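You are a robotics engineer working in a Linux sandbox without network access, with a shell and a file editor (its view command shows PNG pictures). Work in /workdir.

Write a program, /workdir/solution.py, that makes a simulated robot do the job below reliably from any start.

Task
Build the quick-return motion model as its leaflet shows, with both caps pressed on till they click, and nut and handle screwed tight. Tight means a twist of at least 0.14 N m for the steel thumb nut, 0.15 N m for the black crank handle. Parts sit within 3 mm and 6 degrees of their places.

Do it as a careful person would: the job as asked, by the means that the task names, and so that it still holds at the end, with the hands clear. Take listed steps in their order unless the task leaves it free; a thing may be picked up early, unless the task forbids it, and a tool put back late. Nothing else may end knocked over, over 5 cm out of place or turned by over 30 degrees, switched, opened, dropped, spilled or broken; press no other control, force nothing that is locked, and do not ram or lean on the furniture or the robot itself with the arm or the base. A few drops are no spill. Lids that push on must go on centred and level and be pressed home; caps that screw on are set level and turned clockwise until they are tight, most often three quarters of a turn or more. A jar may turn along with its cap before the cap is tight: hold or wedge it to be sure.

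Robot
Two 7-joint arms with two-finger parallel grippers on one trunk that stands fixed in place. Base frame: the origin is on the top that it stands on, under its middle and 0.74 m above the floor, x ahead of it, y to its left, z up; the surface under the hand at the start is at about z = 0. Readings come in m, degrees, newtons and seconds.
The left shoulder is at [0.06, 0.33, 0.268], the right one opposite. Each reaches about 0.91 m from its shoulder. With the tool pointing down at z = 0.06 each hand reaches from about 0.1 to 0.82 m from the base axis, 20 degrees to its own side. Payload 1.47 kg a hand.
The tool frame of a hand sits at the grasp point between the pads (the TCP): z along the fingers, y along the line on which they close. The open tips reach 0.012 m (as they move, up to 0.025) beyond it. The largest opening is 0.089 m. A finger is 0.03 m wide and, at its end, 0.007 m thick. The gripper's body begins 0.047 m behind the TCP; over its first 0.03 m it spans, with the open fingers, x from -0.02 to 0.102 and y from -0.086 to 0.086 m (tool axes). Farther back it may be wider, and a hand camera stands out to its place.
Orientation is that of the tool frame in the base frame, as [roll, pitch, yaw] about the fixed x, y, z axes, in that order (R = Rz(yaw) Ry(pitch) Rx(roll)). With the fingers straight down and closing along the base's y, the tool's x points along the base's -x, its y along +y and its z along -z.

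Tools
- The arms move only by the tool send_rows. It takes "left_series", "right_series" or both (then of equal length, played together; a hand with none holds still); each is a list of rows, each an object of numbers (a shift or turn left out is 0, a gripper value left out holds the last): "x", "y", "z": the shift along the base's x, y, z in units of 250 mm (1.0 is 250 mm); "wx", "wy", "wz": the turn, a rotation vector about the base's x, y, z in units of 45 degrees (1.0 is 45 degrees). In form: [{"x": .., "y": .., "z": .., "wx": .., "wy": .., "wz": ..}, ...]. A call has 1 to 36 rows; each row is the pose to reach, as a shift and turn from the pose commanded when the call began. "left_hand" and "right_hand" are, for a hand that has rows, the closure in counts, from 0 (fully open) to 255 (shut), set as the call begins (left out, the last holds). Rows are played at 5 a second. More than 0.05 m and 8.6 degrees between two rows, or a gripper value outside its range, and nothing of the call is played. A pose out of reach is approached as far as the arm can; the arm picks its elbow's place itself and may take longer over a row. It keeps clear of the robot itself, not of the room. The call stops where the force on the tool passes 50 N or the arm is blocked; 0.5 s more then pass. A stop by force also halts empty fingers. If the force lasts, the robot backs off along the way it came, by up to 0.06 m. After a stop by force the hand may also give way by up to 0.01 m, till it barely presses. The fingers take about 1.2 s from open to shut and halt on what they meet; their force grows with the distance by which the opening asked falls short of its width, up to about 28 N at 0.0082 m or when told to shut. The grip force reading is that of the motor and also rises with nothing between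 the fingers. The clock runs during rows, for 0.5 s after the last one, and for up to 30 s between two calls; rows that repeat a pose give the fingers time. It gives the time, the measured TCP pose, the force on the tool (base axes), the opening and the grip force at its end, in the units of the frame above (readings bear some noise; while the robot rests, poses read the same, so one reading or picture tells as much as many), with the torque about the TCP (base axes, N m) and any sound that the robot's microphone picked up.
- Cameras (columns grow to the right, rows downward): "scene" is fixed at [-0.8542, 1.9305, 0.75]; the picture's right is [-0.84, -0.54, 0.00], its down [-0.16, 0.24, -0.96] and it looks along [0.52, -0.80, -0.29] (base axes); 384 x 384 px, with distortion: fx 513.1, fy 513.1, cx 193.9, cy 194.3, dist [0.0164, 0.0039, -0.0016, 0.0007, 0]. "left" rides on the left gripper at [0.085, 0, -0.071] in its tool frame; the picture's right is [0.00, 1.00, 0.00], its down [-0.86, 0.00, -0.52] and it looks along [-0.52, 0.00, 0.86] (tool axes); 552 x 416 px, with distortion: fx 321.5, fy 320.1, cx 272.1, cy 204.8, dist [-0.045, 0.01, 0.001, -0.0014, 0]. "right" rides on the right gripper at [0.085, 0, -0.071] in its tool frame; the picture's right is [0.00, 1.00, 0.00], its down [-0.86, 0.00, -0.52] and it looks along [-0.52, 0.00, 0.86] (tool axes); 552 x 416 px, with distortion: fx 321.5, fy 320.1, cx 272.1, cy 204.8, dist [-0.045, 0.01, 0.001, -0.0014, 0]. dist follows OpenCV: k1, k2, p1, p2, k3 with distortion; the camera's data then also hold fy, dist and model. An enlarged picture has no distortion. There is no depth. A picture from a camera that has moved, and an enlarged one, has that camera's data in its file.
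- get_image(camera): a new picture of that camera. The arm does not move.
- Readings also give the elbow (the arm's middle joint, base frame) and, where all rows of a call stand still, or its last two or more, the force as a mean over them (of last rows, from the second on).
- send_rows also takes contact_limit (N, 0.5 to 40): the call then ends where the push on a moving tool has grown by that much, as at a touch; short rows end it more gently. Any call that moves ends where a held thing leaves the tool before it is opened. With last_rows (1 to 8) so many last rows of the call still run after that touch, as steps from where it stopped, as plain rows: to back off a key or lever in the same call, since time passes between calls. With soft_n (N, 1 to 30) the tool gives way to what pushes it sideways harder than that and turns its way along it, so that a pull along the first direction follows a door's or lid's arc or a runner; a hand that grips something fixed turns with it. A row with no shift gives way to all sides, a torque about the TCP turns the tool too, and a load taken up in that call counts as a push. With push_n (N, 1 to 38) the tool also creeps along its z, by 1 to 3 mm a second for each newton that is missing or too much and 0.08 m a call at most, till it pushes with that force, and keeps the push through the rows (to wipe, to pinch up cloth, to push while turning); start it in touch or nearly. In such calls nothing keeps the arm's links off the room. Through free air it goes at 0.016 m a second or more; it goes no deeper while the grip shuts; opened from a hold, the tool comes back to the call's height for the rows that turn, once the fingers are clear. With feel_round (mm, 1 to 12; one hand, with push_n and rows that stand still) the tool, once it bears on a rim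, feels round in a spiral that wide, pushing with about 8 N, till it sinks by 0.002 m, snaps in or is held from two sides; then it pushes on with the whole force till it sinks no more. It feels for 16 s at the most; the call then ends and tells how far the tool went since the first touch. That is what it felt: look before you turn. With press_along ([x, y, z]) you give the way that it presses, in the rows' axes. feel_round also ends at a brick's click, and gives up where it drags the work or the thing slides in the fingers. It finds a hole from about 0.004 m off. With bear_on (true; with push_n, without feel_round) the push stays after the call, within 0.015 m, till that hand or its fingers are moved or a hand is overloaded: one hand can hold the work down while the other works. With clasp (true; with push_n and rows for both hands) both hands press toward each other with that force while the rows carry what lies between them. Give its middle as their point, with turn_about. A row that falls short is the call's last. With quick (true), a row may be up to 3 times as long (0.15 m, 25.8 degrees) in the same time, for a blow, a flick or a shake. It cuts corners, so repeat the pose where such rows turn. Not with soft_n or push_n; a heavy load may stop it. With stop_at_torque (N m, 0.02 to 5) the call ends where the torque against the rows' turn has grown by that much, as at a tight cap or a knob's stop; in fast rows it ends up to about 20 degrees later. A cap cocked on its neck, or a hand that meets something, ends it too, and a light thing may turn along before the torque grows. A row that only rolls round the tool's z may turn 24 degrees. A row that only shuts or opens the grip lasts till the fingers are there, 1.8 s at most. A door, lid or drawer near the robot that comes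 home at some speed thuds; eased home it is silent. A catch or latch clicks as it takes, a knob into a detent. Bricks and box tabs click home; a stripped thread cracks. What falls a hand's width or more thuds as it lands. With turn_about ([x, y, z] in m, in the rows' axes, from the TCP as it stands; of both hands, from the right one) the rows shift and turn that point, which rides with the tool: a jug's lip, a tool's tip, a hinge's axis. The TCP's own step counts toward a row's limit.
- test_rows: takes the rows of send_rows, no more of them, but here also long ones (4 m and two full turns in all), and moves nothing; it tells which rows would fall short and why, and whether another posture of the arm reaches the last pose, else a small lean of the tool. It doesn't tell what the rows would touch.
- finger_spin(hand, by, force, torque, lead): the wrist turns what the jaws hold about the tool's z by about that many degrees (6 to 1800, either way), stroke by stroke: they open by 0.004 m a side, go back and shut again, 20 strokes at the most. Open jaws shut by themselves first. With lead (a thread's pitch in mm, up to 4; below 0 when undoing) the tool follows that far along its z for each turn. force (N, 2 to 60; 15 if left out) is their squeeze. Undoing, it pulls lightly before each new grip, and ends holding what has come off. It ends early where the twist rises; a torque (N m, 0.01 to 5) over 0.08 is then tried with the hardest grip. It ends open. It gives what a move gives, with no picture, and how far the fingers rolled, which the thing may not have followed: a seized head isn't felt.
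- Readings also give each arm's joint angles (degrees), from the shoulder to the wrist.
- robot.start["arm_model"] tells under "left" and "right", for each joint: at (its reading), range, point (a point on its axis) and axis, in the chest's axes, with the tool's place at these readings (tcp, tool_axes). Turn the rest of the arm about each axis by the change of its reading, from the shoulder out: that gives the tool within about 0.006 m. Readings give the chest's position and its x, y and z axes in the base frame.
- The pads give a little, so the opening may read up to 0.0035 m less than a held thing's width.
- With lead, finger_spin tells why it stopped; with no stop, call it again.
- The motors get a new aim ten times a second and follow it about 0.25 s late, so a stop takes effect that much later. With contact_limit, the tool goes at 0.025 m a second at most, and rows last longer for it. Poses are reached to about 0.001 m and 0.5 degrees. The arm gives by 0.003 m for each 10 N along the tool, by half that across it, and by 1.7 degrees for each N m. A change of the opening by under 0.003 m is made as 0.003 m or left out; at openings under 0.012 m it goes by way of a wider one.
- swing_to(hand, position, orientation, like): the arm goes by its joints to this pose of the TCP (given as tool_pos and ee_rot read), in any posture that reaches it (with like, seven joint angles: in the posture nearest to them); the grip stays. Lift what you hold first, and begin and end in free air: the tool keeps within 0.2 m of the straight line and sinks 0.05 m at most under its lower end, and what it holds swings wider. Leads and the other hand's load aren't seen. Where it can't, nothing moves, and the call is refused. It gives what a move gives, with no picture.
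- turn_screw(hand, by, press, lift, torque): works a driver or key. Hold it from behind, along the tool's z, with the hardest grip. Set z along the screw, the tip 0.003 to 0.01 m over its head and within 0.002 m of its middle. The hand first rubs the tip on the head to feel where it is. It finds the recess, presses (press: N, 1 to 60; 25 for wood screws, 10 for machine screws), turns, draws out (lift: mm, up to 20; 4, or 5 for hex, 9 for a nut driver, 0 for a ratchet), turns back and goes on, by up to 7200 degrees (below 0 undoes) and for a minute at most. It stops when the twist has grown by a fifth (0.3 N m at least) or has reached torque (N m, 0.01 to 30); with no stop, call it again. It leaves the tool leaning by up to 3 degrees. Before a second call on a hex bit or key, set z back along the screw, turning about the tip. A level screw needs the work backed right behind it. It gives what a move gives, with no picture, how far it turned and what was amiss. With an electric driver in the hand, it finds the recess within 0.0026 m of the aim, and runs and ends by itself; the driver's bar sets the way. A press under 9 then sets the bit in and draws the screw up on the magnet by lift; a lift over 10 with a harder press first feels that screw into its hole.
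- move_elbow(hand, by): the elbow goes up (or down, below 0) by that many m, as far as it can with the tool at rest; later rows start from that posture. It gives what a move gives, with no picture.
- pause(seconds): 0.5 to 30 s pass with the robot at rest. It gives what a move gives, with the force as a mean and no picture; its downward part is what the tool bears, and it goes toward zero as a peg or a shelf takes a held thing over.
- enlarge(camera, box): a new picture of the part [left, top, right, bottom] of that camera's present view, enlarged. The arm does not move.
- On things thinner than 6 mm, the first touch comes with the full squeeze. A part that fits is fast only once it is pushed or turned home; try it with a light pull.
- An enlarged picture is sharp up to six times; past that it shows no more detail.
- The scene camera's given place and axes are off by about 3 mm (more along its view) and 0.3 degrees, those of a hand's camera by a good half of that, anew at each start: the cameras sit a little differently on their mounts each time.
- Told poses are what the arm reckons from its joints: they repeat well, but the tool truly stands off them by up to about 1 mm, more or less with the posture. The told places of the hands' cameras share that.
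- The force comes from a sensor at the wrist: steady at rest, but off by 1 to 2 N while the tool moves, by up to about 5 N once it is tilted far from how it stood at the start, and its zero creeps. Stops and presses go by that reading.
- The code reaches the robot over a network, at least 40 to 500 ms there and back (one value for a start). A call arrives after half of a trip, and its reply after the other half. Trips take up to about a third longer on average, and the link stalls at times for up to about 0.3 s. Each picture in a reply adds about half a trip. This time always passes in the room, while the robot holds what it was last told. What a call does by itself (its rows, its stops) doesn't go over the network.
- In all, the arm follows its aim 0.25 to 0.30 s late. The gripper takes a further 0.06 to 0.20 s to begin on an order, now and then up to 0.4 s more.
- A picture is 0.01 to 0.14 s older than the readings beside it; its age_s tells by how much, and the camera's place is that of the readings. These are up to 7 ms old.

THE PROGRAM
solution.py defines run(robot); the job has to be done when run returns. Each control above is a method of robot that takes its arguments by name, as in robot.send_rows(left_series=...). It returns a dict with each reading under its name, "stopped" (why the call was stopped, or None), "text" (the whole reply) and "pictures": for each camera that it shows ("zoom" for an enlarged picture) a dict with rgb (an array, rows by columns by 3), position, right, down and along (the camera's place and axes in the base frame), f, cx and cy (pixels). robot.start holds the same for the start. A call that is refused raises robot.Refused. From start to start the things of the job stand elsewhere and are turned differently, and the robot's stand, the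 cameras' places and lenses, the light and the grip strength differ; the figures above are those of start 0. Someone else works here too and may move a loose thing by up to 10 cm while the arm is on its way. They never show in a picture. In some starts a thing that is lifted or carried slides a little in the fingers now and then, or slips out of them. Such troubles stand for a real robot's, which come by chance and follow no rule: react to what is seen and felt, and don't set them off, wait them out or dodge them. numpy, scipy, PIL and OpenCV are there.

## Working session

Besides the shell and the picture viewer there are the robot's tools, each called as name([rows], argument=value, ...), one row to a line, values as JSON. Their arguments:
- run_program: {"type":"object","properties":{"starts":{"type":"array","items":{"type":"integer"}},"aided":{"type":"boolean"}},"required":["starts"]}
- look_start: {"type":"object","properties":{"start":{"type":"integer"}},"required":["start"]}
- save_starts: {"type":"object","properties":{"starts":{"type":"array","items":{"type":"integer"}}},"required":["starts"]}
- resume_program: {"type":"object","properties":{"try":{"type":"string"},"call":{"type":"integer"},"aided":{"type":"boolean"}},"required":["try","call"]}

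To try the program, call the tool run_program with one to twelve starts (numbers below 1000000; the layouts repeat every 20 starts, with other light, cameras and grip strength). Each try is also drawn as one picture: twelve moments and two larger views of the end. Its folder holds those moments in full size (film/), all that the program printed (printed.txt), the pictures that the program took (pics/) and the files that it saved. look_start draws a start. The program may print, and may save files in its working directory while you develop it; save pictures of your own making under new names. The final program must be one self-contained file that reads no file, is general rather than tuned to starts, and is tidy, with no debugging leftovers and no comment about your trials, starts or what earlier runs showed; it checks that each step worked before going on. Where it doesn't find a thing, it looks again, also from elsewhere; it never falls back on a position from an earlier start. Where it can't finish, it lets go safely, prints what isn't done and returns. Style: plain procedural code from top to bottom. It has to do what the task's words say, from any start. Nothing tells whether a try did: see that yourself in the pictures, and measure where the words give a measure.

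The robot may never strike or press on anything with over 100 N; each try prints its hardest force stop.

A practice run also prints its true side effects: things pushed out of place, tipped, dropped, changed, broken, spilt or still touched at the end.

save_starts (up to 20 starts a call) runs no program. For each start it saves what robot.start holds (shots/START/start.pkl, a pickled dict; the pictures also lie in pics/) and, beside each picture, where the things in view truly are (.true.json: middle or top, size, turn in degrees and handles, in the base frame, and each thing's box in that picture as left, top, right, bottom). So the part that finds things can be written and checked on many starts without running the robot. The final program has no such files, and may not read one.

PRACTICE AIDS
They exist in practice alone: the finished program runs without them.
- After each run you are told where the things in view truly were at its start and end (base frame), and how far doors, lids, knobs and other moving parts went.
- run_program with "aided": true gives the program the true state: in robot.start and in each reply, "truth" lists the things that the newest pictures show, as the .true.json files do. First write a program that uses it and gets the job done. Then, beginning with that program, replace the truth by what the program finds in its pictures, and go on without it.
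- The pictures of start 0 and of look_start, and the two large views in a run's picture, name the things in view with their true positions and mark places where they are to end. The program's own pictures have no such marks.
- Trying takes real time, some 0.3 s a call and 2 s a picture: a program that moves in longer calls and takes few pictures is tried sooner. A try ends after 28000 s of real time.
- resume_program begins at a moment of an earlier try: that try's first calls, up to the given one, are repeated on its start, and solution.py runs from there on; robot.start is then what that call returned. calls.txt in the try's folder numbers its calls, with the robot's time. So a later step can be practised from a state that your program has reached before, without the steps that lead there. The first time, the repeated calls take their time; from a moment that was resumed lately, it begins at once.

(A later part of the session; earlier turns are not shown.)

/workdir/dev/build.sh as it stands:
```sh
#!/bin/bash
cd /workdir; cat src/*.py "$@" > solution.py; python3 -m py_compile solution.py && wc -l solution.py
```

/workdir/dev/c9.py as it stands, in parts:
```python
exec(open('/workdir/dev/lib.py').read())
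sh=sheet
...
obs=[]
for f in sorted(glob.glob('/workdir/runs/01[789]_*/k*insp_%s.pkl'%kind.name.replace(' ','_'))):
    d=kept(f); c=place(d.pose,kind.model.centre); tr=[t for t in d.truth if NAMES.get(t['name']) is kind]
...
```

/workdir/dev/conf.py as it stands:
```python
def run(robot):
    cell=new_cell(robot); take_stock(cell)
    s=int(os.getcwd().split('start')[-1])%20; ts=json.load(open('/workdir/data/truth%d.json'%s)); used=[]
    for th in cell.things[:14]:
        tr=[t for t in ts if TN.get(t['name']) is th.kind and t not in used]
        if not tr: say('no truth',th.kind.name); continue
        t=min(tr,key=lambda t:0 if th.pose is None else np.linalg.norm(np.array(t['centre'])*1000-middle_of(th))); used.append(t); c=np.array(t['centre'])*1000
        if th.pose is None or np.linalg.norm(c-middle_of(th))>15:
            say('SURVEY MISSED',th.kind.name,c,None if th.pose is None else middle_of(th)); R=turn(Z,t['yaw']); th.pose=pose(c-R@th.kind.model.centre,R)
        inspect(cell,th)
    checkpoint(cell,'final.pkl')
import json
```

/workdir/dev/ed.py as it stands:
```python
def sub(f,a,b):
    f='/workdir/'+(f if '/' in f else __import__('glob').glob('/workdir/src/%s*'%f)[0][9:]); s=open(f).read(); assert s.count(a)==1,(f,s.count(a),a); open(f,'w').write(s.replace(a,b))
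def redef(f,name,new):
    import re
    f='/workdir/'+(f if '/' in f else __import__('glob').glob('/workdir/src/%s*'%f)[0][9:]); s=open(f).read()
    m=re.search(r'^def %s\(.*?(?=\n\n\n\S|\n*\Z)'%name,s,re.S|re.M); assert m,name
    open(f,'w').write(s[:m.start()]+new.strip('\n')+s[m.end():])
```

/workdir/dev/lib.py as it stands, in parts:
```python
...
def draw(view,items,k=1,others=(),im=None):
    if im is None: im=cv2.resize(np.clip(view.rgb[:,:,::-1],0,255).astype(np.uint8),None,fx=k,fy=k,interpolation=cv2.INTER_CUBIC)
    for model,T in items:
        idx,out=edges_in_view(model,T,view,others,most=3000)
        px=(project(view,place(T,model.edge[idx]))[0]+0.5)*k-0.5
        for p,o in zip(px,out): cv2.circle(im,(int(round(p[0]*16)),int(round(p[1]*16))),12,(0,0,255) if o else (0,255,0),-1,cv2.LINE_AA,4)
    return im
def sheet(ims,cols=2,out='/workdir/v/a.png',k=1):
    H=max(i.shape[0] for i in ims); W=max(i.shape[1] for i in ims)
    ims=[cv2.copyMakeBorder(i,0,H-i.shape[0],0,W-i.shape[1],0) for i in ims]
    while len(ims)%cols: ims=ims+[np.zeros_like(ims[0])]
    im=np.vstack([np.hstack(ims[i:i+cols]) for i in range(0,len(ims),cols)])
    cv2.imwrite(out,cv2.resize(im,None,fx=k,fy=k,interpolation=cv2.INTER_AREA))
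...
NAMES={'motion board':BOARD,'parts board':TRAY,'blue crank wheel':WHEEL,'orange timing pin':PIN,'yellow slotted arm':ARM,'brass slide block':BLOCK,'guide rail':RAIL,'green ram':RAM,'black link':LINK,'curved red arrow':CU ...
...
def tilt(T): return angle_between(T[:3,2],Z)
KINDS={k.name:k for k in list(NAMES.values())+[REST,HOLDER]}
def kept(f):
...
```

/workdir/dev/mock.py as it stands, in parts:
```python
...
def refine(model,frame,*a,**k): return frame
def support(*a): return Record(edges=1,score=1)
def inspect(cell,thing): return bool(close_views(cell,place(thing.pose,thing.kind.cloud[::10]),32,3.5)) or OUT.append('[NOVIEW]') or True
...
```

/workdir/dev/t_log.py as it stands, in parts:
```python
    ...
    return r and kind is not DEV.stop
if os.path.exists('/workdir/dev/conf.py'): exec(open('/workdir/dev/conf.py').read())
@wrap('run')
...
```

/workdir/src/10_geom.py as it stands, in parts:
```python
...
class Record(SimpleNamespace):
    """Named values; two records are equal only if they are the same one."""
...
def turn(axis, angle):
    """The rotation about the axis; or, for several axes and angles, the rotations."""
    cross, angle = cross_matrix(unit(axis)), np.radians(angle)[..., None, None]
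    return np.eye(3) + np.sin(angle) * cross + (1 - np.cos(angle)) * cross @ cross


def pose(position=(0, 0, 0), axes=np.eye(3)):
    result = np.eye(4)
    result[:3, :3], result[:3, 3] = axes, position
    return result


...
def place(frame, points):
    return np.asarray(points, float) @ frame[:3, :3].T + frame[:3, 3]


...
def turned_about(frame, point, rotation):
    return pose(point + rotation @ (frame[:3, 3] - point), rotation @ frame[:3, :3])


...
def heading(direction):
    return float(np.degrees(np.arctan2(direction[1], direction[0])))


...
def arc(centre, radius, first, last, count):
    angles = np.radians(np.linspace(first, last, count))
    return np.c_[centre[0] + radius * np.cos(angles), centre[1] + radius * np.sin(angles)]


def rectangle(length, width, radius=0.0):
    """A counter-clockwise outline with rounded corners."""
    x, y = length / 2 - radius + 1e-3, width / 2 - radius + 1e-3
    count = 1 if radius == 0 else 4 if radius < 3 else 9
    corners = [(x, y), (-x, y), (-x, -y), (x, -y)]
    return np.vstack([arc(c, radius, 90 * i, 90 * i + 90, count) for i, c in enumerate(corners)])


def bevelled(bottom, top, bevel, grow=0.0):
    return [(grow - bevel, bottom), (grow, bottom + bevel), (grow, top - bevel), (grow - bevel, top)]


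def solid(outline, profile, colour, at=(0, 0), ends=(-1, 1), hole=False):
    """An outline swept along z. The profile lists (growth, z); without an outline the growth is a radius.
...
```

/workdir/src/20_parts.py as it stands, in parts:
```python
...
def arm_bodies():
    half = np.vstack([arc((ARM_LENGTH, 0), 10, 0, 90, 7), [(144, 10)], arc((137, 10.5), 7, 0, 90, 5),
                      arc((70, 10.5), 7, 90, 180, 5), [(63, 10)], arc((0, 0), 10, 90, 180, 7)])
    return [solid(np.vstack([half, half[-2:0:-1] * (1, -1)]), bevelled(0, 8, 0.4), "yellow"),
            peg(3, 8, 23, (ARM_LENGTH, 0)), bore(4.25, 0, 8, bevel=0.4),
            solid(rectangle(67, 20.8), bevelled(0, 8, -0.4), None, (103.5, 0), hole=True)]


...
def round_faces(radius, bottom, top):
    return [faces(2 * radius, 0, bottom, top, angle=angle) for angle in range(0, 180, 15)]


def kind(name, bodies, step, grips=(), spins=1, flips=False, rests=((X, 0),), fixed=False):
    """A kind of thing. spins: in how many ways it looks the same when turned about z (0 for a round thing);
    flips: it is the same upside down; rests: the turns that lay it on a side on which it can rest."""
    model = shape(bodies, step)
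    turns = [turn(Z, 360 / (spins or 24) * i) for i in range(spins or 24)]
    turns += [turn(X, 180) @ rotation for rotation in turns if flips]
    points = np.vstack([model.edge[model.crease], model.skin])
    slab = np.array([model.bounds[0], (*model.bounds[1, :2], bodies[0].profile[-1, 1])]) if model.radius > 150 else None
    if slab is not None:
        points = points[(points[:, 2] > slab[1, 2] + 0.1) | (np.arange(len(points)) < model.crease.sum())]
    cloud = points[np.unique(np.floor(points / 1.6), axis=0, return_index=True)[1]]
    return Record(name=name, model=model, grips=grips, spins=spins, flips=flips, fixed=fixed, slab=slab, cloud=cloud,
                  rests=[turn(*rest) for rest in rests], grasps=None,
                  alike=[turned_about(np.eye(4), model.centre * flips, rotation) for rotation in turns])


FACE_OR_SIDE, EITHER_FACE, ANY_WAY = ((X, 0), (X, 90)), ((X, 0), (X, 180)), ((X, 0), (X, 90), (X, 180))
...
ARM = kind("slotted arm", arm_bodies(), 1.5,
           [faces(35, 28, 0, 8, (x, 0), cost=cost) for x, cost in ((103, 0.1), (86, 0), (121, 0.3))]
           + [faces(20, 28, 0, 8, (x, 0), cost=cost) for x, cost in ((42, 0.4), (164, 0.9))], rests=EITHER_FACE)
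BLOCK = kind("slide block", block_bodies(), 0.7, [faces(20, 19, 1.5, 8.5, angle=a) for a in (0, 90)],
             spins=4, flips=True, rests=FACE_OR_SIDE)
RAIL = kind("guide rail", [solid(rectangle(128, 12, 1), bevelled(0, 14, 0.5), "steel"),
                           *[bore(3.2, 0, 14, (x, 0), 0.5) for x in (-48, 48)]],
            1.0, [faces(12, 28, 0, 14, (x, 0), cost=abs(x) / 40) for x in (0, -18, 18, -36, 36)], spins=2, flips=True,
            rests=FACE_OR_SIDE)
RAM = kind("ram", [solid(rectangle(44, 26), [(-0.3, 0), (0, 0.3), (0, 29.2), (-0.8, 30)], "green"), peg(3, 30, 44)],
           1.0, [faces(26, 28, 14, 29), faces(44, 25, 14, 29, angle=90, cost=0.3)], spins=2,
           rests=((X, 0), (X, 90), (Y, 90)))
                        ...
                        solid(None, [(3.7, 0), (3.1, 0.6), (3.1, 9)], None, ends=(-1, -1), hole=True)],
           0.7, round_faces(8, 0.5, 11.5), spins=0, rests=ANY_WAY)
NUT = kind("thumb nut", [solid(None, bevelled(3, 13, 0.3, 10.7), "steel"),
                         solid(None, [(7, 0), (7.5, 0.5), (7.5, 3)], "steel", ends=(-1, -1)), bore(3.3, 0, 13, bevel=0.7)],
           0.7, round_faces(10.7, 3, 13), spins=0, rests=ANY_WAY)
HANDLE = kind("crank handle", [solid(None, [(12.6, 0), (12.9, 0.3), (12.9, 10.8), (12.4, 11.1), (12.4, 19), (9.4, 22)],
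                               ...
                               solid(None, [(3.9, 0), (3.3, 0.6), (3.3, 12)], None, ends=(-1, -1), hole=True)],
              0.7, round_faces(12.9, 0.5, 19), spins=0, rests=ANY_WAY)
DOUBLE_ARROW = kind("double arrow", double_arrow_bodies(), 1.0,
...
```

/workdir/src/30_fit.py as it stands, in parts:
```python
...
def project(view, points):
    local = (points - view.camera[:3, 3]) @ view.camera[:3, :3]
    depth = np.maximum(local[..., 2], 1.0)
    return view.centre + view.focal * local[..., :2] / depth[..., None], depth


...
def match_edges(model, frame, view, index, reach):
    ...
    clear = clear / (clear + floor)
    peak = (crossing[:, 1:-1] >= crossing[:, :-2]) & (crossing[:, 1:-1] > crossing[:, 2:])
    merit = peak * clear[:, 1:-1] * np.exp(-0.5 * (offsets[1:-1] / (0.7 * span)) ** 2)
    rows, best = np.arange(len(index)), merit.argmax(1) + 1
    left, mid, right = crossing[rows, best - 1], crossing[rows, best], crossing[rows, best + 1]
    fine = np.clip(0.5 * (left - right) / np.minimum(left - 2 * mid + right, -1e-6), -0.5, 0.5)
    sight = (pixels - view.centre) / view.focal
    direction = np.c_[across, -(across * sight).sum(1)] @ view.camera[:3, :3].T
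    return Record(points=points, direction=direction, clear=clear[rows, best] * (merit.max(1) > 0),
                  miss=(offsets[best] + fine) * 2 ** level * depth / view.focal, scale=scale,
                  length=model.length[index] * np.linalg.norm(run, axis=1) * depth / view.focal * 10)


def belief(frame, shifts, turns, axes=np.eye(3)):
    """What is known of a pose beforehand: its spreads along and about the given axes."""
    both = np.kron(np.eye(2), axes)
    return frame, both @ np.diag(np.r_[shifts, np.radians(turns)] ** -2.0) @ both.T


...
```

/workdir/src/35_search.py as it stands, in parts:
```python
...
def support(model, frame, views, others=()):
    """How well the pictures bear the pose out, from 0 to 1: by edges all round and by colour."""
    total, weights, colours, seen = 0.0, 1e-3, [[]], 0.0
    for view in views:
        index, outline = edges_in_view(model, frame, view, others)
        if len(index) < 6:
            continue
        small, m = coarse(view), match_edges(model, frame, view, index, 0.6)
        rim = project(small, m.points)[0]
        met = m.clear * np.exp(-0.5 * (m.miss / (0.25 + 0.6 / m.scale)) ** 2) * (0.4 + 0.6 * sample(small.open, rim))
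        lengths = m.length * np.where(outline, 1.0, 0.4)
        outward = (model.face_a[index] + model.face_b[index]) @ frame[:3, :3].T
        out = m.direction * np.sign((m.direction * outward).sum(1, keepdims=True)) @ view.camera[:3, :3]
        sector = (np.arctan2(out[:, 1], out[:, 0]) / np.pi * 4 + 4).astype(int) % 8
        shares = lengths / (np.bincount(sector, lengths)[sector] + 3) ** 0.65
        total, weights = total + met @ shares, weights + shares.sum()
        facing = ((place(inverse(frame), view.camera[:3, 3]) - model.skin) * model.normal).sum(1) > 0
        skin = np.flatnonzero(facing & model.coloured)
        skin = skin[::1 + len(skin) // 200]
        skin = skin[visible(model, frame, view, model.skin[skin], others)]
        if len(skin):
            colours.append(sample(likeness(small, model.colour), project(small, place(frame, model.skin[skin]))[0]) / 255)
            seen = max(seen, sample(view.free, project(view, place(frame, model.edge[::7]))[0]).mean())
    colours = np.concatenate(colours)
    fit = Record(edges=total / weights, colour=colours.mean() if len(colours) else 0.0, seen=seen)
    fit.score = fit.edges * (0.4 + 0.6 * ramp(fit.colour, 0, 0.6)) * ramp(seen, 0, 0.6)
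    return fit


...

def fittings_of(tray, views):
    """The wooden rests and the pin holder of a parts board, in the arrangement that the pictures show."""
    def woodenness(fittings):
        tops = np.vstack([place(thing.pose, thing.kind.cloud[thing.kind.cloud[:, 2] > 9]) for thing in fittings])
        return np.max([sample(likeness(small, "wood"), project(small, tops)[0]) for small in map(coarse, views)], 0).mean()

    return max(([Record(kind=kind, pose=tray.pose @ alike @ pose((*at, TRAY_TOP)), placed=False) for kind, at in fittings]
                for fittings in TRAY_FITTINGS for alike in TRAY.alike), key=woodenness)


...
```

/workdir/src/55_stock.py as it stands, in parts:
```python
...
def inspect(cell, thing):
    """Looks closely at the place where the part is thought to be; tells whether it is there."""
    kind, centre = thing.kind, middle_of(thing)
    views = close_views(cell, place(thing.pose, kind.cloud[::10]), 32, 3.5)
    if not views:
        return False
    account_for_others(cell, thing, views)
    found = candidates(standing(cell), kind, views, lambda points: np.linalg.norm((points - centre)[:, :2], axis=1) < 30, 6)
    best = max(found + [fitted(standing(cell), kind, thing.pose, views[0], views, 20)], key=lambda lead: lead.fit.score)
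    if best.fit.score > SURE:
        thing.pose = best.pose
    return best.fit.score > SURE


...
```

```bash
cd /workdir; python3 - <<'E'
import sys; sys.path.insert(0,'dev')
from ed import *
sub('20','''[(144, 10)], arc((137, 10.5), 7, 0, 90, 5),
                      arc((70, 10.5), 7, 90, 180, 5), [(63, 10)],''','''[(142, 10)], arc((134, 9.5), 8, 4, 90, 6),
                      arc((66, 9.5), 8, 90, 176, 6), [(58, 10)],''')
sub('20','''solid(rectangle(67, 20.8), bevelled(0, 8, -0.4), None, (103.5, 0), hole=True)''','''solid(rectangle(68.4, 20.8), bevelled(0, 8, -0.4), None, (100.2, 0), hole=True)''')
sub('20','''[(142, 10)], arc((134, 9.5), 8, 4, 90, 6),
                      arc((66, 9.5), 8, 90, 176, 6), [(58, 10)],''','''arc((134, 9.5), 8, 3.6, 90, 6),
                      arc((66, 9.5), 8, 90, 176.4, 6),''')
sub('20','((103, 0.1), (86, 0), (121, 0.3))','((100, 0), (84, 0.1), (116, 0.2))')
sub('20','((42, 0.4), (164, 0.9))','((38, 0.6), (162, 0.9))')
sub('35','''    total, weights, colours, seen = 0.0, 1e-3, [[]], 0.0
''','''    total, weights, colours, seen, evidence = 0.0, 1e-3, [[]], 0.0, 0.0
''')
sub('35','''        total, weights = total + met @ shares, weights + shares.sum()
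''','''        total, weights = total + met @ shares, weights + shares.sum()
        evidence += distinct(m) @ (met - 0.3)
''')
sub('35','seen=seen)','seen=seen, evidence=evidence)')
sub('35','def support(','''def distinct(m):
    """The lengths of matched edge points, shared among those that lie on one edge of the picture."""
    pixels = m.pixels / m.scale
    crowd = np.array([m.length[near].sum() for near in cKDTree(pixels).query_ball_point(pixels, 0.9)])
    return m.length / np.maximum(crowd / 1.8, 1)


def support(''')
sub('30','return Record(points=points, direction','return Record(points=points, pixels=pixels, direction')
E
cat > dev/i3.py <<'E'
exec(open('/workdir/dev/lib.py').read())
def twins(kind):
    t=[]
    if kind is ARM: t=[turn(Z,180),turn(X,180),turn(Y,180)]
    elif kind is RAIL: t=[turn(X,90)]
    elif not kind.flips: t=[turn(X,180)]
    return [turned_about(np.eye(4),kind.model.centre,r) for r in t]
for name in sys.argv[1:]:
  kind=KINDS[name]
  for f in sorted(glob.glob('/workdir/runs/01[789]_*/k*insp_%s.pkl'%kind.name.replace(' ','_'))):
    d=kept(f); c=place(d.pose,kind.model.centre); tr=[t for t in d.truth if NAMES.get(t['name']) is kind]
    if not tr: continue
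    t=min(tr,key=lambda t:np.linalg.norm(np.array(t['centre'])*1000-c)); things=[x for x in d.cell.things if x.kind.fixed]; out=[]
    if np.linalg.norm(np.array(t['centre'])*1000-c)>8: continue
    for tw in [np.eye(4)]+twins(kind):
        T=d.pose@tw; T=refine(kind.model,T,d.views,(2,1,.5),prior=belief(T,(4,4,1),(3,3,3))); s=support(kind.model,T,d.views)
        out.append('t%3.0f y%4.0f e%.2f ev%4.0f'%(tilt(T),heading(T[:3,0]),s.edges,s.evidence))
    print(f.split('/')[3],'t%3d y%4d'%(t['tilt'],t['yaw']),' | '.join(out))
E
python3 dev/i3.py "slotted arm" "push cap" "thumb nut" "crank handle" "guide rail"
```

```text
017_start0 t 21 y  11 t 21 y-169 e0.39 ev 281 | t 21 y  11 e0.61 ev 432 | t150 y-169 e0.16 ev -98 | t150 y  11 e0.17 ev -98
017_start1 t  0 y -28 t  0 y 152 e0.46 ev 359 | t  0 y -28 e0.69 ev 452 | t180 y 152 e0.16 ev-137 | t179 y -28 e0.22 ev -65
017_start2 t  0 y  86 t  0 y -94 e0.42 ev 256 | t  0 y  86 e0.65 ev 429 | t176 y -94 e0.17 ev -84 | t178 y  86 e0.27 ev -35
017_start3 t 21 y-146 t 20 y  34 e0.39 ev 243 | t 20 y-146 e0.61 ev 400 | t151 y  36 e0.14 ev-108 | t150 y-144 e0.20 ev -77
017_start4 t  6 y  36 t  7 y  36 e0.69 ev 484 | t  7 y-144 e0.46 ev 320 | t173 y  36 e0.23 ev -17 | t175 y-144 e0.17 ev -84
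017_start5 t 21 y  13 t 22 y-167 e0.36 ev 264 | t 21 y  13 e0.53 ev 382 | t149 y-167 e0.16 ev-102 | t149 y  13 e0.16 ev-116
018_start10 t  5 y  -3 t  5 y 177 e0.45 ev 280 | t  5 y  -3 e0.68 ev 443 | t176 y 177 e0.16 ev-109 | t173 y  -3 e0.23 ev -26
018_start11 t  0 y  16 t  0 y  16 e0.66 ev 505 | t  0 y-164 e0.44 ev 340 | t178 y  16 e0.24 ev -55 | t177 y-164 e0.17 ev-122
018_start12 t  9 y 176 t  9 y 176 e0.60 ev 476 | t  8 y  -4 e0.41 ev 262 | t174 y 177 e0.15 ev-173 | t174 y  -3 e0.13 ev-175
018_start6 t  7 y -16 t  6 y 164 e0.38 ev 386 | t  6 y -16 e0.54 ev 448 | t176 y 165 e0.17 ev-167 | t171 y -16 e0.18 ev-117
018_start7 t  0 y  -1 t  0 y  -1 e0.62 ev 477 | t  0 y 179 e0.41 ev 321 | t178 y  -1 e0.17 ev-121 | t175 y 179 e0.17 ev -94
018_start8 t  0 y   0 t  2 y-180 e0.41 ev 242 | t  0 y   0 e0.65 ev 460 | t175 y-180 e0.16 ev-115 | t175 y   0 e0.13 ev-128
018_start9 t  0 y -71 t  1 y -71 e0.60 ev 401 | t  1 y 109 e0.41 ev 268 | t178 y -71 e0.20 ev-105 | t177 y 109 e0.18 ev-136
017_start0 t  0 y-173 t  1 y  -1 e0.62 ev  51 | t178 y  -1 e0.45 ev  28
017_start0 t 86 y  -5 t 86 y  -3 e0.68 ev  45 | t 87 y  -6 e0.55 ev  18
017_start1 t  0 y 177 t  3 y   1 e0.60 ev  44 | t177 y   1 e0.48 ev  31
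017_start1 t180 y -50 t  2 y   2 e0.62 ev  44 | t178 y   2 e0.68 ev  75
017_start2 t  0 y-150 t  1 y   1 e0.64 ev  47 | t179 y   1 e0.51 ev  39
017_start2 t 90 y   2 t 90 y-178 e0.55 ev  25 | t 90 y-179 e0.46 ev  19
017_start3 t  0 y-107 t  2 y  -1 e0.58 ev  38 | t178 y  -1 e0.45 ev  26
017_start3 t 38 y-150 t 39 y   5 e0.65 ev  50 | t142 y   5 e0.55 ev  41
017_start4 t  0 y 116 t  2 y   2 e0.73 ev  70 | t179 y   2 e0.54 ev  46
017_start4 t  0 y-124 t  1 y  -0 e0.75 ev  74 | t178 y  -0 e0.54 ev  48
017_start5 t  0 y   6 t  1 y  -2 e0.72 ev  69 | t179 y  -2 e0.49 ev  36
017_start5 t180 y-179 t  0 y  -3 e0.62 ev  43 | t179 y  -3 e0.69 ev  76
018_start10 t  0 y 114 t  1 y  -0 e0.79 ev  82 | t180 y  -0 e0.54 ev  44
018_start10 t  0 y -67 t  2 y   5 e0.54 ev  49 | t178 y   5 e0.42 ev  26
018_start11 t  0 y  58 t  1 y   0 e0.77 ev  76 | t177 y   0 e0.54 ev  38
018_start11 t  0 y  68 t  1 y  -4 e0.80 ev  82 | t179 y  -4 e0.54 ev  45
018_start12 t  0 y -25 t  0 y   3 e0.71 ev  65 | t180 y   3 e0.50 ev  37
018_start12 t  0 y-134 t  3 y   1 e0.65 ev  53 | t177 y   1 e0.49 ev  35
018_start6 t  0 y-130 t  6 y  -3 e0.61 ev  51 | t174 y  -3 e0.45 ev  31
018_start6 t  0 y  71 t  0 y   4 e0.72 ev  82 | t180 y   3 e0.53 ev  50
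018_start7 t  0 y 174 t  1 y  -1 e0.66 ev  56 | t179 y  -1 e0.49 ev  35
018_start7 t  0 y -31 t  1 y  -3 e0.66 ev  67 | t180 y  -3 e0.51 ev  44
018_start8 t  0 y-172 t  1 y   1 e0.63 ev  48 | t179 y   1 e0.49 ev  35
018_start8 t180 y -71 t178 y   0 e0.44 ev  23 | t  5 y  -0 e0.44 ev  15
018_start9 t  0 y-131 t  1 y   1 e0.67 ev  57 | t179 y   1 e0.50 ev  38
018_start9 t  0 y  60 t  0 y  -3 e0.68 ev  59 | t180 y  -3 e0.50 ev  38
017_start0 t  0 y  52 t  1 y   0 e0.61 ev  70 | t176 y   0 e0.32 ev  -4
017_start1 t  0 y 112 t  2 y   4 e0.53 ev  54 | t176 y   5 e0.32 ev  -5
017_start2 t  0 y-150 t  1 y   7 e0.58 ev  57 | t177 y   7 e0.31 ev  -7
017_start3 t 42 y  76 t 43 y   1 e0.48 ev  45 | t138 y   1 e0.27 ev -25
017_start4 t  0 y 163 t  1 y   4 e0.66 ev  77 | t180 y   4 e0.38 ev  14
017_start5 t  0 y  91 t  1 y  -4 e0.60 ev  69 | t180 y  -5 e0.33 ev   3
018_start10 t  0 y-101 t  1 y  -4 e0.54 ev  49 | t176 y  -4 e0.31 ev -10
018_start11 t  0 y-121 t  1 y   1 e0.57 ev  48 | t179 y   1 e0.33 ev  -4
018_start12 t  0 y 125 t  1 y  -3 e0.53 ev  50 | t177 y  -3 e0.29 ev -11
018_start6 t  0 y-173 t  3 y  -5 e0.53 ev  53 | t176 y  -5 e0.31 ev  -6
018_start7 t  0 y -64 t  2 y   3 e0.59 ev  65 | t176 y   3 e0.32 ev  -4
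018_start8 t  0 y -43 t  2 y   8 e0.49 ev  50 | t178 y   8 e0.28 ev -19
018_start9 t  0 y  15 t  1 y   0 e0.61 ev  69 | t177 y  -0 e0.34 ev   4
017_start0 t  0 y-110 t  1 y  -2 e0.69 ev 102 | t178 y  -3 e0.39 ev  13
017_start1 t  0 y 106 t  0 y -14 e0.73 ev 119 | t178 y -14 e0.44 ev  27
017_start2 t  0 y -73 t  1 y   3 e0.76 ev 118 | t178 y   3 e0.45 ev  30
017_start3 t 22 y 109 t 22 y   0 e0.51 ev  50 | t158 y   0 e0.42 ev  12
017_start4 t  0 y -49 t  0 y  -6 e0.73 ev 127 | t178 y  -6 e0.45 ev  30
017_start5 t  0 y -98 t  1 y  -2 e0.70 ev 106 | t178 y  -2 e0.39 ev  17
018_start10 t  0 y -46 t  0 y  -1 e0.70 ev 107 | t178 y  -2 e0.41 ev  22
018_start11 t 22 y-176 t 22 y  -5 e0.54 ev  60 | t158 y  -5 e0.40 ev  18
018_start12 t  0 y 164 t  1 y  -2 e0.66 ev  82 | t178 y  -2 e0.43 ev  25
018_start6 t  0 y  14 t  2 y   6 e0.59 ev  75 | t178 y   6 e0.38 ev  13
018_start7 t  0 y -71 t  1 y  -9 e0.67 ev  93 | t178 y  -9 e0.36 ev   9
018_start8 t  0 y -33 t  1 y  -2 e0.65 ev  87 | t178 y  -3 e0.39 ev  14
018_start9 t  0 y 178 t  1 y  -1 e0.61 ev  74 | t178 y  -1 e0.34 ev   3
017_start0 t  0 y-112 t  1 y 158 e0.64 ev 461 | t 83 y 158 e0.38 ev 221
017_start0 t  0 y 125 t  0 y  35 e0.59 ev 298 | t 87 y  35 e0.29 ev  15
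017_start1 t 90 y -93 t 89 y-100 e0.63 ev 419 | t175 y-100 e0.38 ev 162
017_start1 t  0 y  11 t  1 y 101 e0.45 ev 257 | t 70 y 101 e0.22 ev  37
017_start2 t  0 y  61 t  0 y 151 e0.63 ev 476 | t 84 y 152 e0.30 ev 128
017_start2 t  0 y -97 t  0 y 173 e0.59 ev 451 | t101 y 173 e0.33 ev 134
017_start3 t  0 y-102 t  1 y 167 e0.53 ev 377 | t 82 y 167 e0.38 ev 223
017_start3 t  0 y -65 t  1 y  24 e0.62 ev 467 | t 80 y  24 e0.32 ev 141
017_start4 t  0 y -91 t  0 y  -1 e0.61 ev 470 | t 88 y  -1 e0.37 ev 160
017_start4 t  0 y  -6 t  1 y  84 e0.64 ev 430 | t 92 y  85 e0.33 ev  61
017_start5 t  0 y -94 t  0 y 176 e0.62 ev 417 | t101 y 177 e0.35 ev 143
017_start5 t  0 y 157 t  1 y  67 e0.58 ev 335 | t 78 y  67 e0.29 ev  95
018_start10 t  0 y -89 t  0 y   1 e0.60 ev 377 | t 95 y   1 e0.33 ev  67
018_start10 t  0 y  63 t  0 y 153 e0.64 ev 331 | t 86 y 153 e0.29 ev  66
018_start11 t  0 y -81 t  5 y   9 e0.61 ev 299 | t 95 y  10 e0.37 ev  99
018_start11 t  0 y -39 t  0 y  51 e0.57 ev 425 | t 80 y  51 e0.34 ev 128
018_start12 t 11 y-114 t 11 y 157 e0.55 ev 360 | t 73 y 157 e0.33 ev 218
018_start12 t  0 y  -2 t  1 y  88 e0.60 ev 405 | t100 y  89 e0.33 ev  28
018_start6 t  0 y  87 t  4 y 177 e0.55 ev 342 | t 89 y 177 e0.35 ev  72
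018_start6 t  0 y -94 t  0 y 176 e0.57 ev 302 | t 80 y 177 e0.34 ev 125
018_start7 t  0 y -90 t  8 y  -0 e0.52 ev 296 | t 77 y   0 e0.34 ev 142
018_start7 t 13 y 111 t 14 y  20 e0.58 ev 376 | t103 y  20 e0.31 ev  99
018_start8 t  0 y -91 t  3 y  -1 e0.57 ev 295 | t 93 y  -1 e0.34 ev  49
018_start8 t  0 y -33 t  0 y  57 e0.64 ev 391 | t 83 y  57 e0.28 ev  96
018_start9 t  0 y  63 t  7 y 153 e0.53 ev 304 | t 87 y 153 e0.40 ev  88
018_start9 t  7 y 162 t  7 y  72 e0.59 ev 411 | t101 y  72 e0.36 ev  68
```

```bash
cd /workdir; cat > dev/v2.py <<'E'
exec(open('/workdir/dev/lib.py').read())
ims=[]
for pat in sys.argv[1:]:
  for f in sorted(glob.glob('/workdir/runs/'+pat)):
    d=kept(f); kind=d.cell.things[d.index].kind; m=kind.model; T=d.pose
    for v in d.views:
        px=project(v,place(T,m.edge))[0]; k=min(3,420/(min(np.ptp(px,axis=0).max(),200)+50)); lo=np.maximum((px.min(0)-25)*k,0).astype(int); hi=np.minimum((px.max(0)+25)*k,lo+420).astype(int)
        ims.append(draw(v,[(m,T)],k)[lo[1]:hi[1],lo[0]:hi[0]])
sheet(ims,4 if len(ims)>3 else len(ims),k=0.8)
E
ls runs/018_start8/k*cap* runs/018_start9/k*rail*; python3 dev/v2.py '018_start8/k*cap*' '018_start9/k*rail*'
```

```text
runs/018_start8/k0122_insp_push_cap.pkl
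runs/018_start8/k0126_insp_push_cap.pkl
runs/018_start9/k0085_insp_guide_rail.pkl
runs/018_start9/k0091_insp_guide_rail.pkl
```

View /workdir/v/a.png

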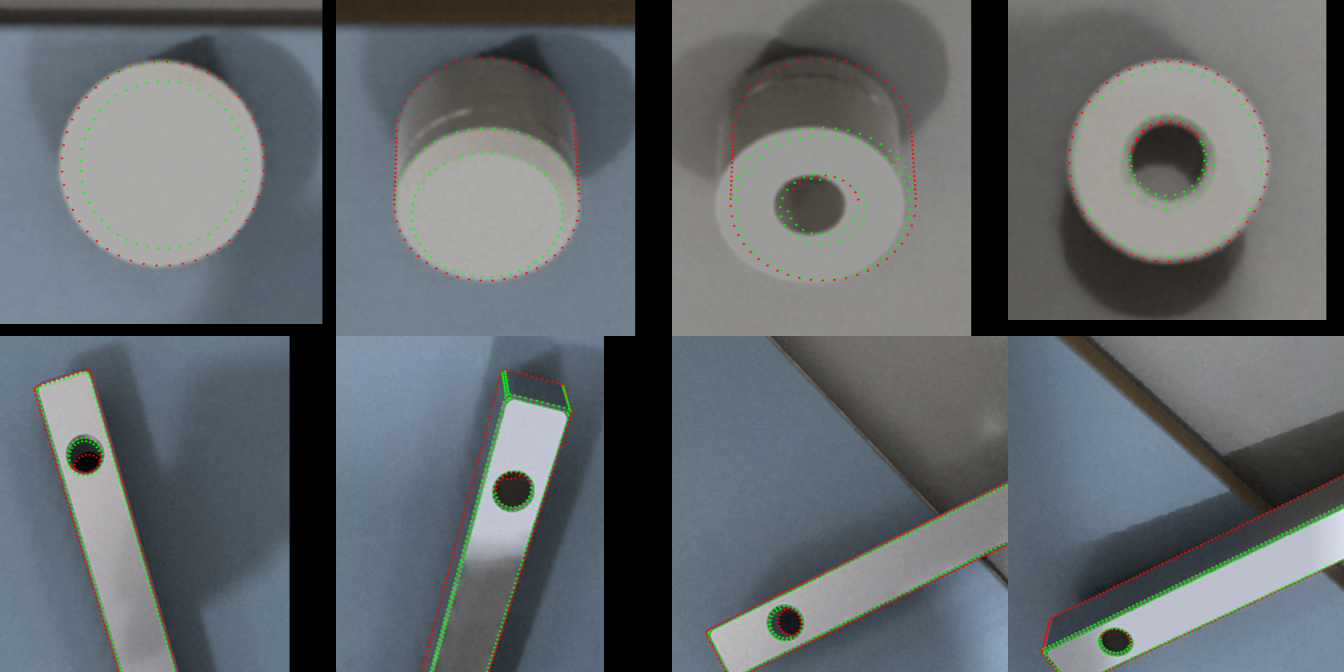

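```bash
cd /workdir; python3 - <<'E'
import sys; sys.path.insert(0,'dev')
from ed import *
sub('35','def fittings_of(','''def best_twin(kind, frame, views):
    """Of the pose and those that have nearly the same outline, the one that the views bear out best."""
    def merit(guess):
        prior = belief(guess, (1.5, 1.5, 0.5), (1, 1, 2))
        fits = [support(kind.model, refine(kind.model, guess, [view], (1.5, 0.7, 0.4), prior=prior), [view]) for view in views]
        return sum(fit.edges * fit.evidence for fit in fits)

    twins = [frame @ turned_about(np.eye(4), kind.model.centre, rotation) for rotation in kind.twins]
    twins = [refine(kind.model, twin, views, (3, 1.5, 0.8, 0.5), prior=belief(twin, (4, 4, 1), (3, 3, 3))) for twin in twins]
    return max([frame] + twins, key=merit) if twins else frame


def fittings_of(''')
sub('20','rests=((X, 0),), fixed=False):','rests=((X, 0),), twins=(), fixed=False):')
sub('20','''rests: the turns that lay it on a side on which it can rest."""''','''rests: the turns that lay it on a side on which it can rest;
    twins: the turns after which it has nearly the same outline."""''')
sub('20','grasps=None,','twins=[turn(*twin) for twin in twins], grasps=None,')
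sub('20','(162, 0.9))], rests=EITHER_FACE)','(162, 0.9))],\n           rests=EITHER_FACE, twins=[(Z, 180)])')
sub('20','''            rests=FACE_OR_SIDE)
RAM''','''            rests=FACE_OR_SIDE, twins=[(X, 90)])
RAM''')
sub('20','round_faces(8, 0.5, 11.5), spins=0, rests=ANY_WAY)','round_faces(8, 0.5, 11.5), spins=0, rests=ANY_WAY, twins=[(X, 180)])')
sub('20','round_faces(10.7, 3, 13), spins=0, rests=ANY_WAY)','round_faces(10.7, 3, 13), spins=0, rests=ANY_WAY, twins=[(X, 180)])')
sub('20','round_faces(12.9, 0.5, 19), spins=0, rests=ANY_WAY)','round_faces(12.9, 0.5, 19), spins=0, rests=ANY_WAY, twins=[(X, 180)])')
sub('55','''        thing.pose = best.pose
''','''        thing.pose = best_twin(kind, best.pose, views)
''')
s=open('dev/conf.py').read().replace('def run(robot):','def run_insp(robot):')
open('dev/conf_insp.py','w').write(s)
open('dev/conf.py','w').write("exec(open('/workdir/dev/conf_insp.py').read())\nif int(os.getcwd().split('start')[-1])!=15: run=run_insp\n")
E
dev/build.sh dev/t_log.py
```

```text
2097 solution.py
```

run_program(starts=[15,13,14,16,17,18,19], aided=true)

```text
start 15: the program ran to its end; ended at 302 s after 216 calls; force stops 0; side effects: motion die is still touched; picture: runs/019_start15/film.png
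truly, at the start (base frame, m): motion board middle [0.279, -0.1, 0.028], turned -90.0 degrees; blue crank wheel middle [0.247, 0.252, 0.027], turned 112.0 degrees; orange timing pin middle [0.489, 0.318, 0.026], turned -77.0 degrees; yellow slotted arm middle [0.4, 0.393, 0.02], turned -3.0 degrees; brass slide block middle [0.461, 0.248, 0.013], turned -139.0 degrees; guide rail middle [0.239, -0.396, 0.015], turned 79.0 degrees; guide rail middle [0.396, -0.364, 0.015], turned 4.0 degrees; green ram middle [0.342, -0.36, 0.03], turned 82.0 degrees; black link middle [0.265, -0.486, 0.021], turned 1.0 degrees; curved red arrow middle [0.355, -0.544, 0.012], turned -160.0 degrees; double red arrow middle [0.477, -0.437, 0.014], turned 62.0 degrees; white push cap middle [0.459, 0.173, 0.015], turned -93.0 degrees; steel thumb nut middle [0.337, 0.274, 0.015], turned -15.0 degrees; black crank handle middle [0.405, 0.176, 0.019], turned 168.0 degrees; motion model leaflet middle [0.626, -0.09, 0.133], turned -90.0 degrees; parts board middle [0.349, 0.273, 0.014], turned -93.0 degrees
truly, at the end (base frame, m): motion board middle [0.279, -0.1, 0.028], turned -90.0 degrees; blue crank wheel middle [0.311, -0.07, 0.038], turned -88.0 degrees; orange timing pin middle [0.278, -0.071, 0.026], turned -100.0 degrees; yellow slotted arm middle [0.333, -0.07, 0.048], turned -78.0 degrees; brass slide block middle [0.333, -0.067, 0.092], turned -168.0 degrees; guide rail middle [0.239, -0.396, 0.015], turned 79.0 degrees; guide rail middle [0.396, -0.364, 0.015], turned 4.0 degrees; green ram middle [0.342, -0.36, 0.03], turned 82.0 degrees; black link middle [0.265, -0.486, 0.021], turned 1.0 degrees; curved red arrow middle [0.355, -0.544, 0.012], turned -160.0 degrees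; double red arrow middle [0.477, -0.437, 0.014], turned 62.0 degrees; white push cap middle [0.461, 0.175, 0.015], turned -93.0 degrees; steel thumb nut middle [0.338, 0.276, 0.015], turned -14.0 degrees; black crank handle middle [0.407, 0.178, 0.019], turned 169.0 degrees; motion model leaflet middle [0.626, -0.09, 0.133], turned -90.0 degrees; parts board middle [0.349, -0.407, 0.009], turned -89.0 degrees
Not done: the slide block

start 13: the program ran to its end; ended at 147 s after 109 calls; force stops 0; side effects: none; picture: runs/019_start13/film.png
truly, at the start (base frame, m): motion board middle [0.316, -0.043, 0.028], turned -87.0 degrees; blue crank wheel middle [0.187, 0.204, 0.026], turned -21.0 degrees; orange timing pin middle [0.481, 0.272, 0.026], turned -107.0 degrees; yellow slotted arm middle [0.25, 0.309, 0.02], turned 174.0 degrees; brass slide block middle [0.401, 0.36, 0.013], turned -69.0 degrees; guide rail middle [0.284, -0.255, 0.015], turned -90.0 degrees; guide rail middle [0.353, -0.469, 0.015], turned -85.0 degrees; green ram middle [0.247, -0.313, 0.03], turned -13.0 degrees; black link middle [0.271, -0.433, 0.021], turned 0.0 degrees; curved red arrow middle [0.355, -0.343, 0.014], turned -134.0 degrees; double red arrow middle [0.512, -0.325, 0.014], turned -8.0 degrees; white push cap middle [0.42, 0.181, 0.015], turned -107.0 degrees; white push cap middle [0.255, 0.309, 0.015], turned -102.0 degrees; steel thumb nut middle [0.525, 0.305, 0.009], turned -6.0 degrees; black crank handle middle [0.409, 0.274, 0.019], turned -52.0 degrees; motion model leaflet middle [0.626, -0.04, 0.133], turned -90.0 degrees
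truly, at the end (base frame, m): motion board middle [0.316, -0.043, 0.028], turned -87.0 degrees; blue crank wheel middle [0.187, 0.204, 0.026], turned -21.0 degrees; orange timing pin middle [0.481, 0.272, 0.026], turned -107.0 degrees; yellow slotted arm middle [0.25, 0.309, 0.02], turned 174.0 degrees; brass slide block middle [0.401, 0.36, 0.013], turned -69.0 degrees; guide rail middle [0.284, -0.255, 0.015], turned -90.0 degrees; guide rail middle [0.353, -0.469, 0.015], turned -85.0 degrees; green ram middle [0.247, -0.313, 0.03], turned -13.0 degrees; black link middle [0.271, -0.433, 0.021], turned 0.0 degrees; curved red arrow middle [0.355, -0.343, 0.014], turned -134.0 degrees; double red arrow middle [0.512, -0.325, 0.014], turned -8.0 degrees; white push cap middle [0.42, 0.181, 0.015], turned -107.0 degrees; white push cap middle [0.255, 0.309, 0.015], turned -102.0 degrees; steel thumb nut middle [0.525, 0.305, 0.009], turned -6.0 degrees; black crank handle middle [0.409, 0.274, 0.019], turned -52.0 degrees; parts board middle [0.356, -0.355, 0.009], turned -90.0 degrees

start 14: the program ran to its end; ended at 137 s after 109 calls; force stops 0; side effects: none; picture: runs/019_start14/film.png
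truly, at the start (base frame, m): motion board middle [0.311, -0.04, 0.028], turned -90.0 degrees; blue crank wheel middle [0.188, 0.192, 0.026], turned 39.0 degrees; orange timing pin middle [0.386, 0.227, 0.026], turned 20.0 degrees; yellow slotted arm middle [0.315, 0.365, 0.027], turned 22.0 degrees; brass slide block middle [0.305, 0.187, 0.013], turned -130.0 degrees; guide rail middle [0.174, -0.296, 0.006], turned -138.0 degrees; guide rail middle [0.318, -0.23, 0.015], turned 92.0 degrees; green ram middle [0.405, -0.306, 0.03], turned 179.0 degrees; black link middle [0.271, -0.433, 0.021], turned 0.0 degrees; curved red arrow middle [0.512, -0.357, 0.014], turned -71.0 degrees; double red arrow middle [0.392, -0.422, 0.014], turned 140.0 degrees; white push cap middle [0.322, 0.288, 0.015], turned 93.0 degrees; white push cap middle [0.339, 0.248, 0.015], turned 111.0 degrees; steel thumb nut middle [0.523, 0.341, 0.01], turned -103.0 degrees; black crank handle middle [0.46, 0.135, 0.015], turned 71.0 degrees; parts board middle [0.356, 0.275, 0.014], turned -90.0 degrees
truly, at the end (base frame, m): motion board middle [0.311, -0.04, 0.028], turned -90.0 degrees; blue crank wheel middle [0.188, 0.192, 0.026], turned 39.0 degrees; orange timing pin middle [0.386, 0.227, 0.026], turned 20.0 degrees; yellow slotted arm middle [0.315, 0.365, 0.027], turned 22.0 degrees; brass slide block middle [0.305, 0.187, 0.013], turned -130.0 degrees; guide rail middle [0.174, -0.296, 0.006], turned -138.0 degrees; guide rail middle [0.318, -0.23, 0.015], turned 92.0 degrees; green ram middle [0.405, -0.306, 0.03], turned 179.0 degrees; black link middle [0.271, -0.433, 0.021], turned 0.0 degrees; curved red arrow middle [0.512, -0.357, 0.014], turned -71.0 degrees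; double red arrow middle [0.392, -0.422, 0.014], turned 140.0 degrees; white push cap middle [0.322, 0.288, 0.015], turned 93.0 degrees; white push cap middle [0.339, 0.248, 0.015], turned 111.0 degrees; steel thumb nut middle [0.523, 0.341, 0.01], turned -103.0 degrees; black crank handle middle [0.46, 0.135, 0.015], turned 71.0 degrees; parts board middle [0.356, -0.355, 0.009], turned -90.0 degrees

start 16: the program ran to its end; ended at 144 s after 111 calls; force stops 0; side effects: none; picture: runs/019_start16/film.png
truly, at the start (base frame, m): motion board middle [0.285, -0.088, 0.028], turned -85.0 degrees; blue crank wheel middle [0.264, 0.163, 0.027], turned -90.0 degrees; yellow slotted arm middle [0.434, 0.255, 0.02], turned 27.0 degrees; brass slide block middle [0.499, 0.165, 0.013], turned -62.0 degrees; guide rail middle [0.284, -0.305, 0.015], turned -90.0 degrees; guide rail middle [0.504, -0.461, 0.015], turned -51.0 degrees; green ram middle [0.368, -0.422, 0.03], turned 141.0 degrees; black link middle [0.271, -0.483, 0.021], turned 0.0 degrees; curved red arrow middle [0.507, -0.366, 0.014], turned 29.0 degrees; double red arrow middle [0.355, -0.541, 0.013], turned 177.0 degrees; white push cap middle [0.479, 0.112, 0.015], turned -47.0 degrees; white push cap middle [0.404, 0.197, 0.015], turned 94.0 degrees; black crank handle middle [0.441, 0.366, 0.015], turned 137.0 degrees; motion model leaflet middle [0.626, -0.09, 0.133], turned -90.0 degrees; parts board middle [0.356, 0.225, 0.014], turned -90.0 degrees; parts board middle [0.356, -0.405, 0.009], turned -90.0 degrees
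truly, at the end (base frame, m): motion board middle [0.285, -0.088, 0.028], turned -85.0 degrees; blue crank wheel middle [0.264, 0.163, 0.027], turned -90.0 degrees; orange timing pin middle [0.189, 0.112, 0.018], turned 175.0 degrees; yellow slotted arm middle [0.434, 0.255, 0.02], turned 27.0 degrees; brass slide block middle [0.499, 0.165, 0.013], turned -62.0 degrees; guide rail middle [0.284, -0.305, 0.015], turned -90.0 degrees; guide rail middle [0.504, -0.461, 0.015], turned -51.0 degrees; green ram middle [0.368, -0.422, 0.03], turned 141.0 degrees; black link middle [0.271, -0.483, 0.021], turned 0.0 degrees; curved red arrow middle [0.507, -0.366, 0.014], turned 29.0 degrees; double red arrow middle [0.355, -0.541, 0.013], turned 177.0 degrees; white push cap middle [0.479, 0.112, 0.015], turned -47.0 degrees; white push cap middle [0.404, 0.197, 0.015], turned 94.0 degrees; steel thumb nut middle [0.245, 0.259, 0.015], turned 36.0 degrees; black crank handle middle [0.441, 0.366, 0.015], turned 137.0 degrees; parts board middle [0.356, 0.225, 0.014], turned -90.0 degrees

start 17: the program ran to its end; ended at 122 s after 110 calls; force stops 0; side effects: none; picture: runs/019_start17/film.png
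truly, at the start (base frame, m): motion board middle [0.293, -0.136, 0.028], turned -91.0 degrees; blue crank wheel middle [0.188, 0.158, 0.027], turned -98.0 degrees; orange timing pin middle [0.378, 0.043, 0.018], turned -12.0 degrees; yellow slotted arm middle [0.307, 0.348, 0.02], turned -14.0 degrees; brass slide block middle [0.247, 0.262, 0.013], turned 48.0 degrees; guide rail middle [0.213, -0.402, 0.015], turned -61.0 degrees; guide rail middle [0.331, -0.474, 0.015], turned 126.0 degrees; green ram middle [0.377, -0.372, 0.03], turned 139.0 degrees; black link middle [0.229, -0.549, 0.021], turned -8.0 degrees; curved red arrow middle [0.462, -0.444, 0.014], turned -4.0 degrees; double red arrow middle [0.411, -0.589, 0.014], turned -6.0 degrees; white push cap middle [0.284, 0.097, 0.015], turned 119.0 degrees; white push cap middle [0.479, 0.275, 0.015], turned 19.0 degrees; steel thumb nut middle [0.428, 0.075, 0.015], turned 4.0 degrees; black crank handle middle [0.277, 0.138, 0.019], turned -170.0 degrees; motion model leaflet middle [0.628, -0.074, 0.133], turned -91.0 degrees
truly, at the end (base frame, m): motion board middle [0.293, -0.136, 0.028], turned -91.0 degrees; blue crank wheel middle [0.188, 0.158, 0.027], turned -98.0 degrees; orange timing pin middle [0.378, 0.043, 0.018], turned -12.0 degrees; yellow slotted arm middle [0.307, 0.348, 0.02], turned -14.0 degrees; guide rail middle [0.213, -0.402, 0.015], turned -61.0 degrees; guide rail middle [0.331, -0.474, 0.015], turned 126.0 degrees; green ram middle [0.377, -0.372, 0.03], turned 139.0 degrees; black link middle [0.229, -0.549, 0.021], turned -8.0 degrees; curved red arrow middle [0.462, -0.444, 0.014], turned -4.0 degrees; double red arrow middle [0.411, -0.589, 0.014], turned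 -6.0 degrees; white push cap middle [0.284, 0.097, 0.015], turned 119.0 degrees; white push cap middle [0.479, 0.275, 0.015], turned 19.0 degrees; steel thumb nut middle [0.428, 0.075, 0.015], turned 4.0 degrees; black crank handle middle [0.277, 0.138, 0.019], turned -170.0 degrees; parts board middle [0.323, -0.483, 0.009], turned -98.0 degrees; motion model leaflet middle [0.628, -0.074, 0.133], turned -91.0 degrees

start 18: the program ran to its end; ended at 151 s after 106 calls; force stops 0; side effects: none; picture: runs/019_start18/film.png
truly, at the start (base frame, m): motion board middle [0.325, -0.067, 0.028], turned 3.0 degrees; blue crank wheel middle [0.187, 0.235, 0.027], turned -95.0 degrees; orange timing pin middle [0.29, 0.148, 0.026], turned 163.0 degrees; yellow slotted arm middle [0.252, 0.342, 0.025], turned 174.0 degrees; brass slide block middle [0.363, 0.22, 0.013], turned 31.0 degrees; guide rail middle [0.239, -0.281, 0.015], turned -80.0 degrees; guide rail middle [0.525, -0.405, 0.007], turned -2.0 degrees; green ram middle [0.435, -0.441, 0.03], turned 6.0 degrees; black link middle [0.259, -0.459, 0.021], turned 10.0 degrees; curved red arrow middle [0.369, -0.245, 0.014], turned 144.0 degrees; double red arrow middle [0.356, -0.412, 0.014], turned -172.0 degrees; white push cap middle [0.256, 0.114, 0.007], turned 19.0 degrees; white push cap middle [0.289, 0.227, 0.015], turned 36.0 degrees; steel thumb nut middle [0.513, 0.241, 0.007], turned -113.0 degrees; black crank handle middle [0.432, 0.353, 0.019], turned 81.0 degrees; parts board middle [0.328, -0.367, 0.009], turned -80.0 degrees
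truly, at the end (base frame, m): motion board middle [0.325, -0.067, 0.028], turned 3.0 degrees; blue crank wheel middle [0.187, 0.235, 0.027], turned -95.0 degrees; orange timing pin middle [0.29, 0.148, 0.026], turned 163.0 degrees; yellow slotted arm middle [0.252, 0.342, 0.025], turned 174.0 degrees; brass slide block middle [0.363, 0.22, 0.013], turned 31.0 degrees; guide rail middle [0.239, -0.281, 0.015], turned -80.0 degrees; guide rail middle [0.525, -0.405, 0.007], turned -2.0 degrees; green ram middle [0.435, -0.441, 0.03], turned 6.0 degrees; black link middle [0.259, -0.459, 0.021], turned 10.0 degrees; curved red arrow middle [0.369, -0.245, 0.014], turned 144.0 degrees; double red arrow middle [0.356, -0.412, 0.014], turned -172.0 degrees; white push cap middle [0.256, 0.114, 0.007], turned 19.0 degrees; white push cap middle [0.289, 0.227, 0.015], turned 36.0 degrees; steel thumb nut middle [0.513, 0.241, 0.007], turned -113.0 degrees; black crank handle middle [0.432, 0.353, 0.019], turned 81.0 degrees; parts board middle [0.328, -0.367, 0.009], turned -80.0 degrees

start 19: the program ran to its end; ended at 119 s after 109 calls; force stops 0; side effects: none; picture: runs/019_start19/film.png
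truly, at the start (base frame, m): motion board middle [0.287, -0.146, 0.028], turned -92.0 degrees; blue crank wheel middle [0.194, 0.136, 0.027], turned 46.0 degrees; orange timing pin middle [0.363, 0.063, 0.026], turned 147.0 degrees; yellow slotted arm middle [0.321, 0.322, 0.02], turned 108.0 degrees; brass slide block middle [0.352, 0.119, 0.013], turned 1.0 degrees; guide rail middle [0.487, -0.555, 0.015], turned 177.0 degrees; guide rail middle [0.312, -0.381, 0.015], turned 90.0 degrees; green ram middle [0.297, -0.425, 0.03], turned -109.0 degrees; black link middle [0.271, -0.533, 0.021], turned 0.0 degrees; curved red arrow middle [0.473, -0.43, 0.014], turned 43.0 degrees; double red arrow middle [0.194, -0.444, 0.014], turned 159.0 degrees; white push cap middle [0.409, 0.15, 0.015], turned 109.0 degrees; white push cap middle [0.302, 0.174, 0.015], turned 92.0 degrees; steel thumb nut middle [0.456, 0.118, 0.015], turned 107.0 degrees; black crank handle middle [0.436, 0.251, 0.019], turned -61.0 degrees; parts board middle [0.356, -0.455, 0.009], turned -90.0 degrees
truly, at the end (base frame, m): motion board middle [0.287, -0.146, 0.028], turned -92.0 degrees; blue crank wheel middle [0.194, 0.136, 0.027], turned 46.0 degrees; orange timing pin middle [0.363, 0.063, 0.026], turned 147.0 degrees; yellow slotted arm middle [0.321, 0.322, 0.02], turned 108.0 degrees; brass slide block middle [0.352, 0.119, 0.013], turned 1.0 degrees; guide rail middle [0.487, -0.555, 0.015], turned 177.0 degrees; guide rail middle [0.312, -0.381, 0.015], turned 90.0 degrees; green ram middle [0.369, -0.468, 0.03], turned -109.0 degrees; black link middle [0.271, -0.533, 0.021], turned 0.0 degrees; curved red arrow middle [0.473, -0.43, 0.014], turned 43.0 degrees;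 double red arrow middle [0.194, -0.444, 0.014], turned 159.0 degrees; white push cap middle [0.409, 0.15, 0.015], turned 109.0 degrees; white push cap middle [0.302, 0.174, 0.015], turned 92.0 degrees; steel thumb nut middle [0.456, 0.118, 0.015], turned 107.0 degrees; black crank handle middle [0.436, 0.251, 0.019], turned -61.0 degrees; parts board middle [0.318, 0.19, 0.014], turned -101.0 degrees
```

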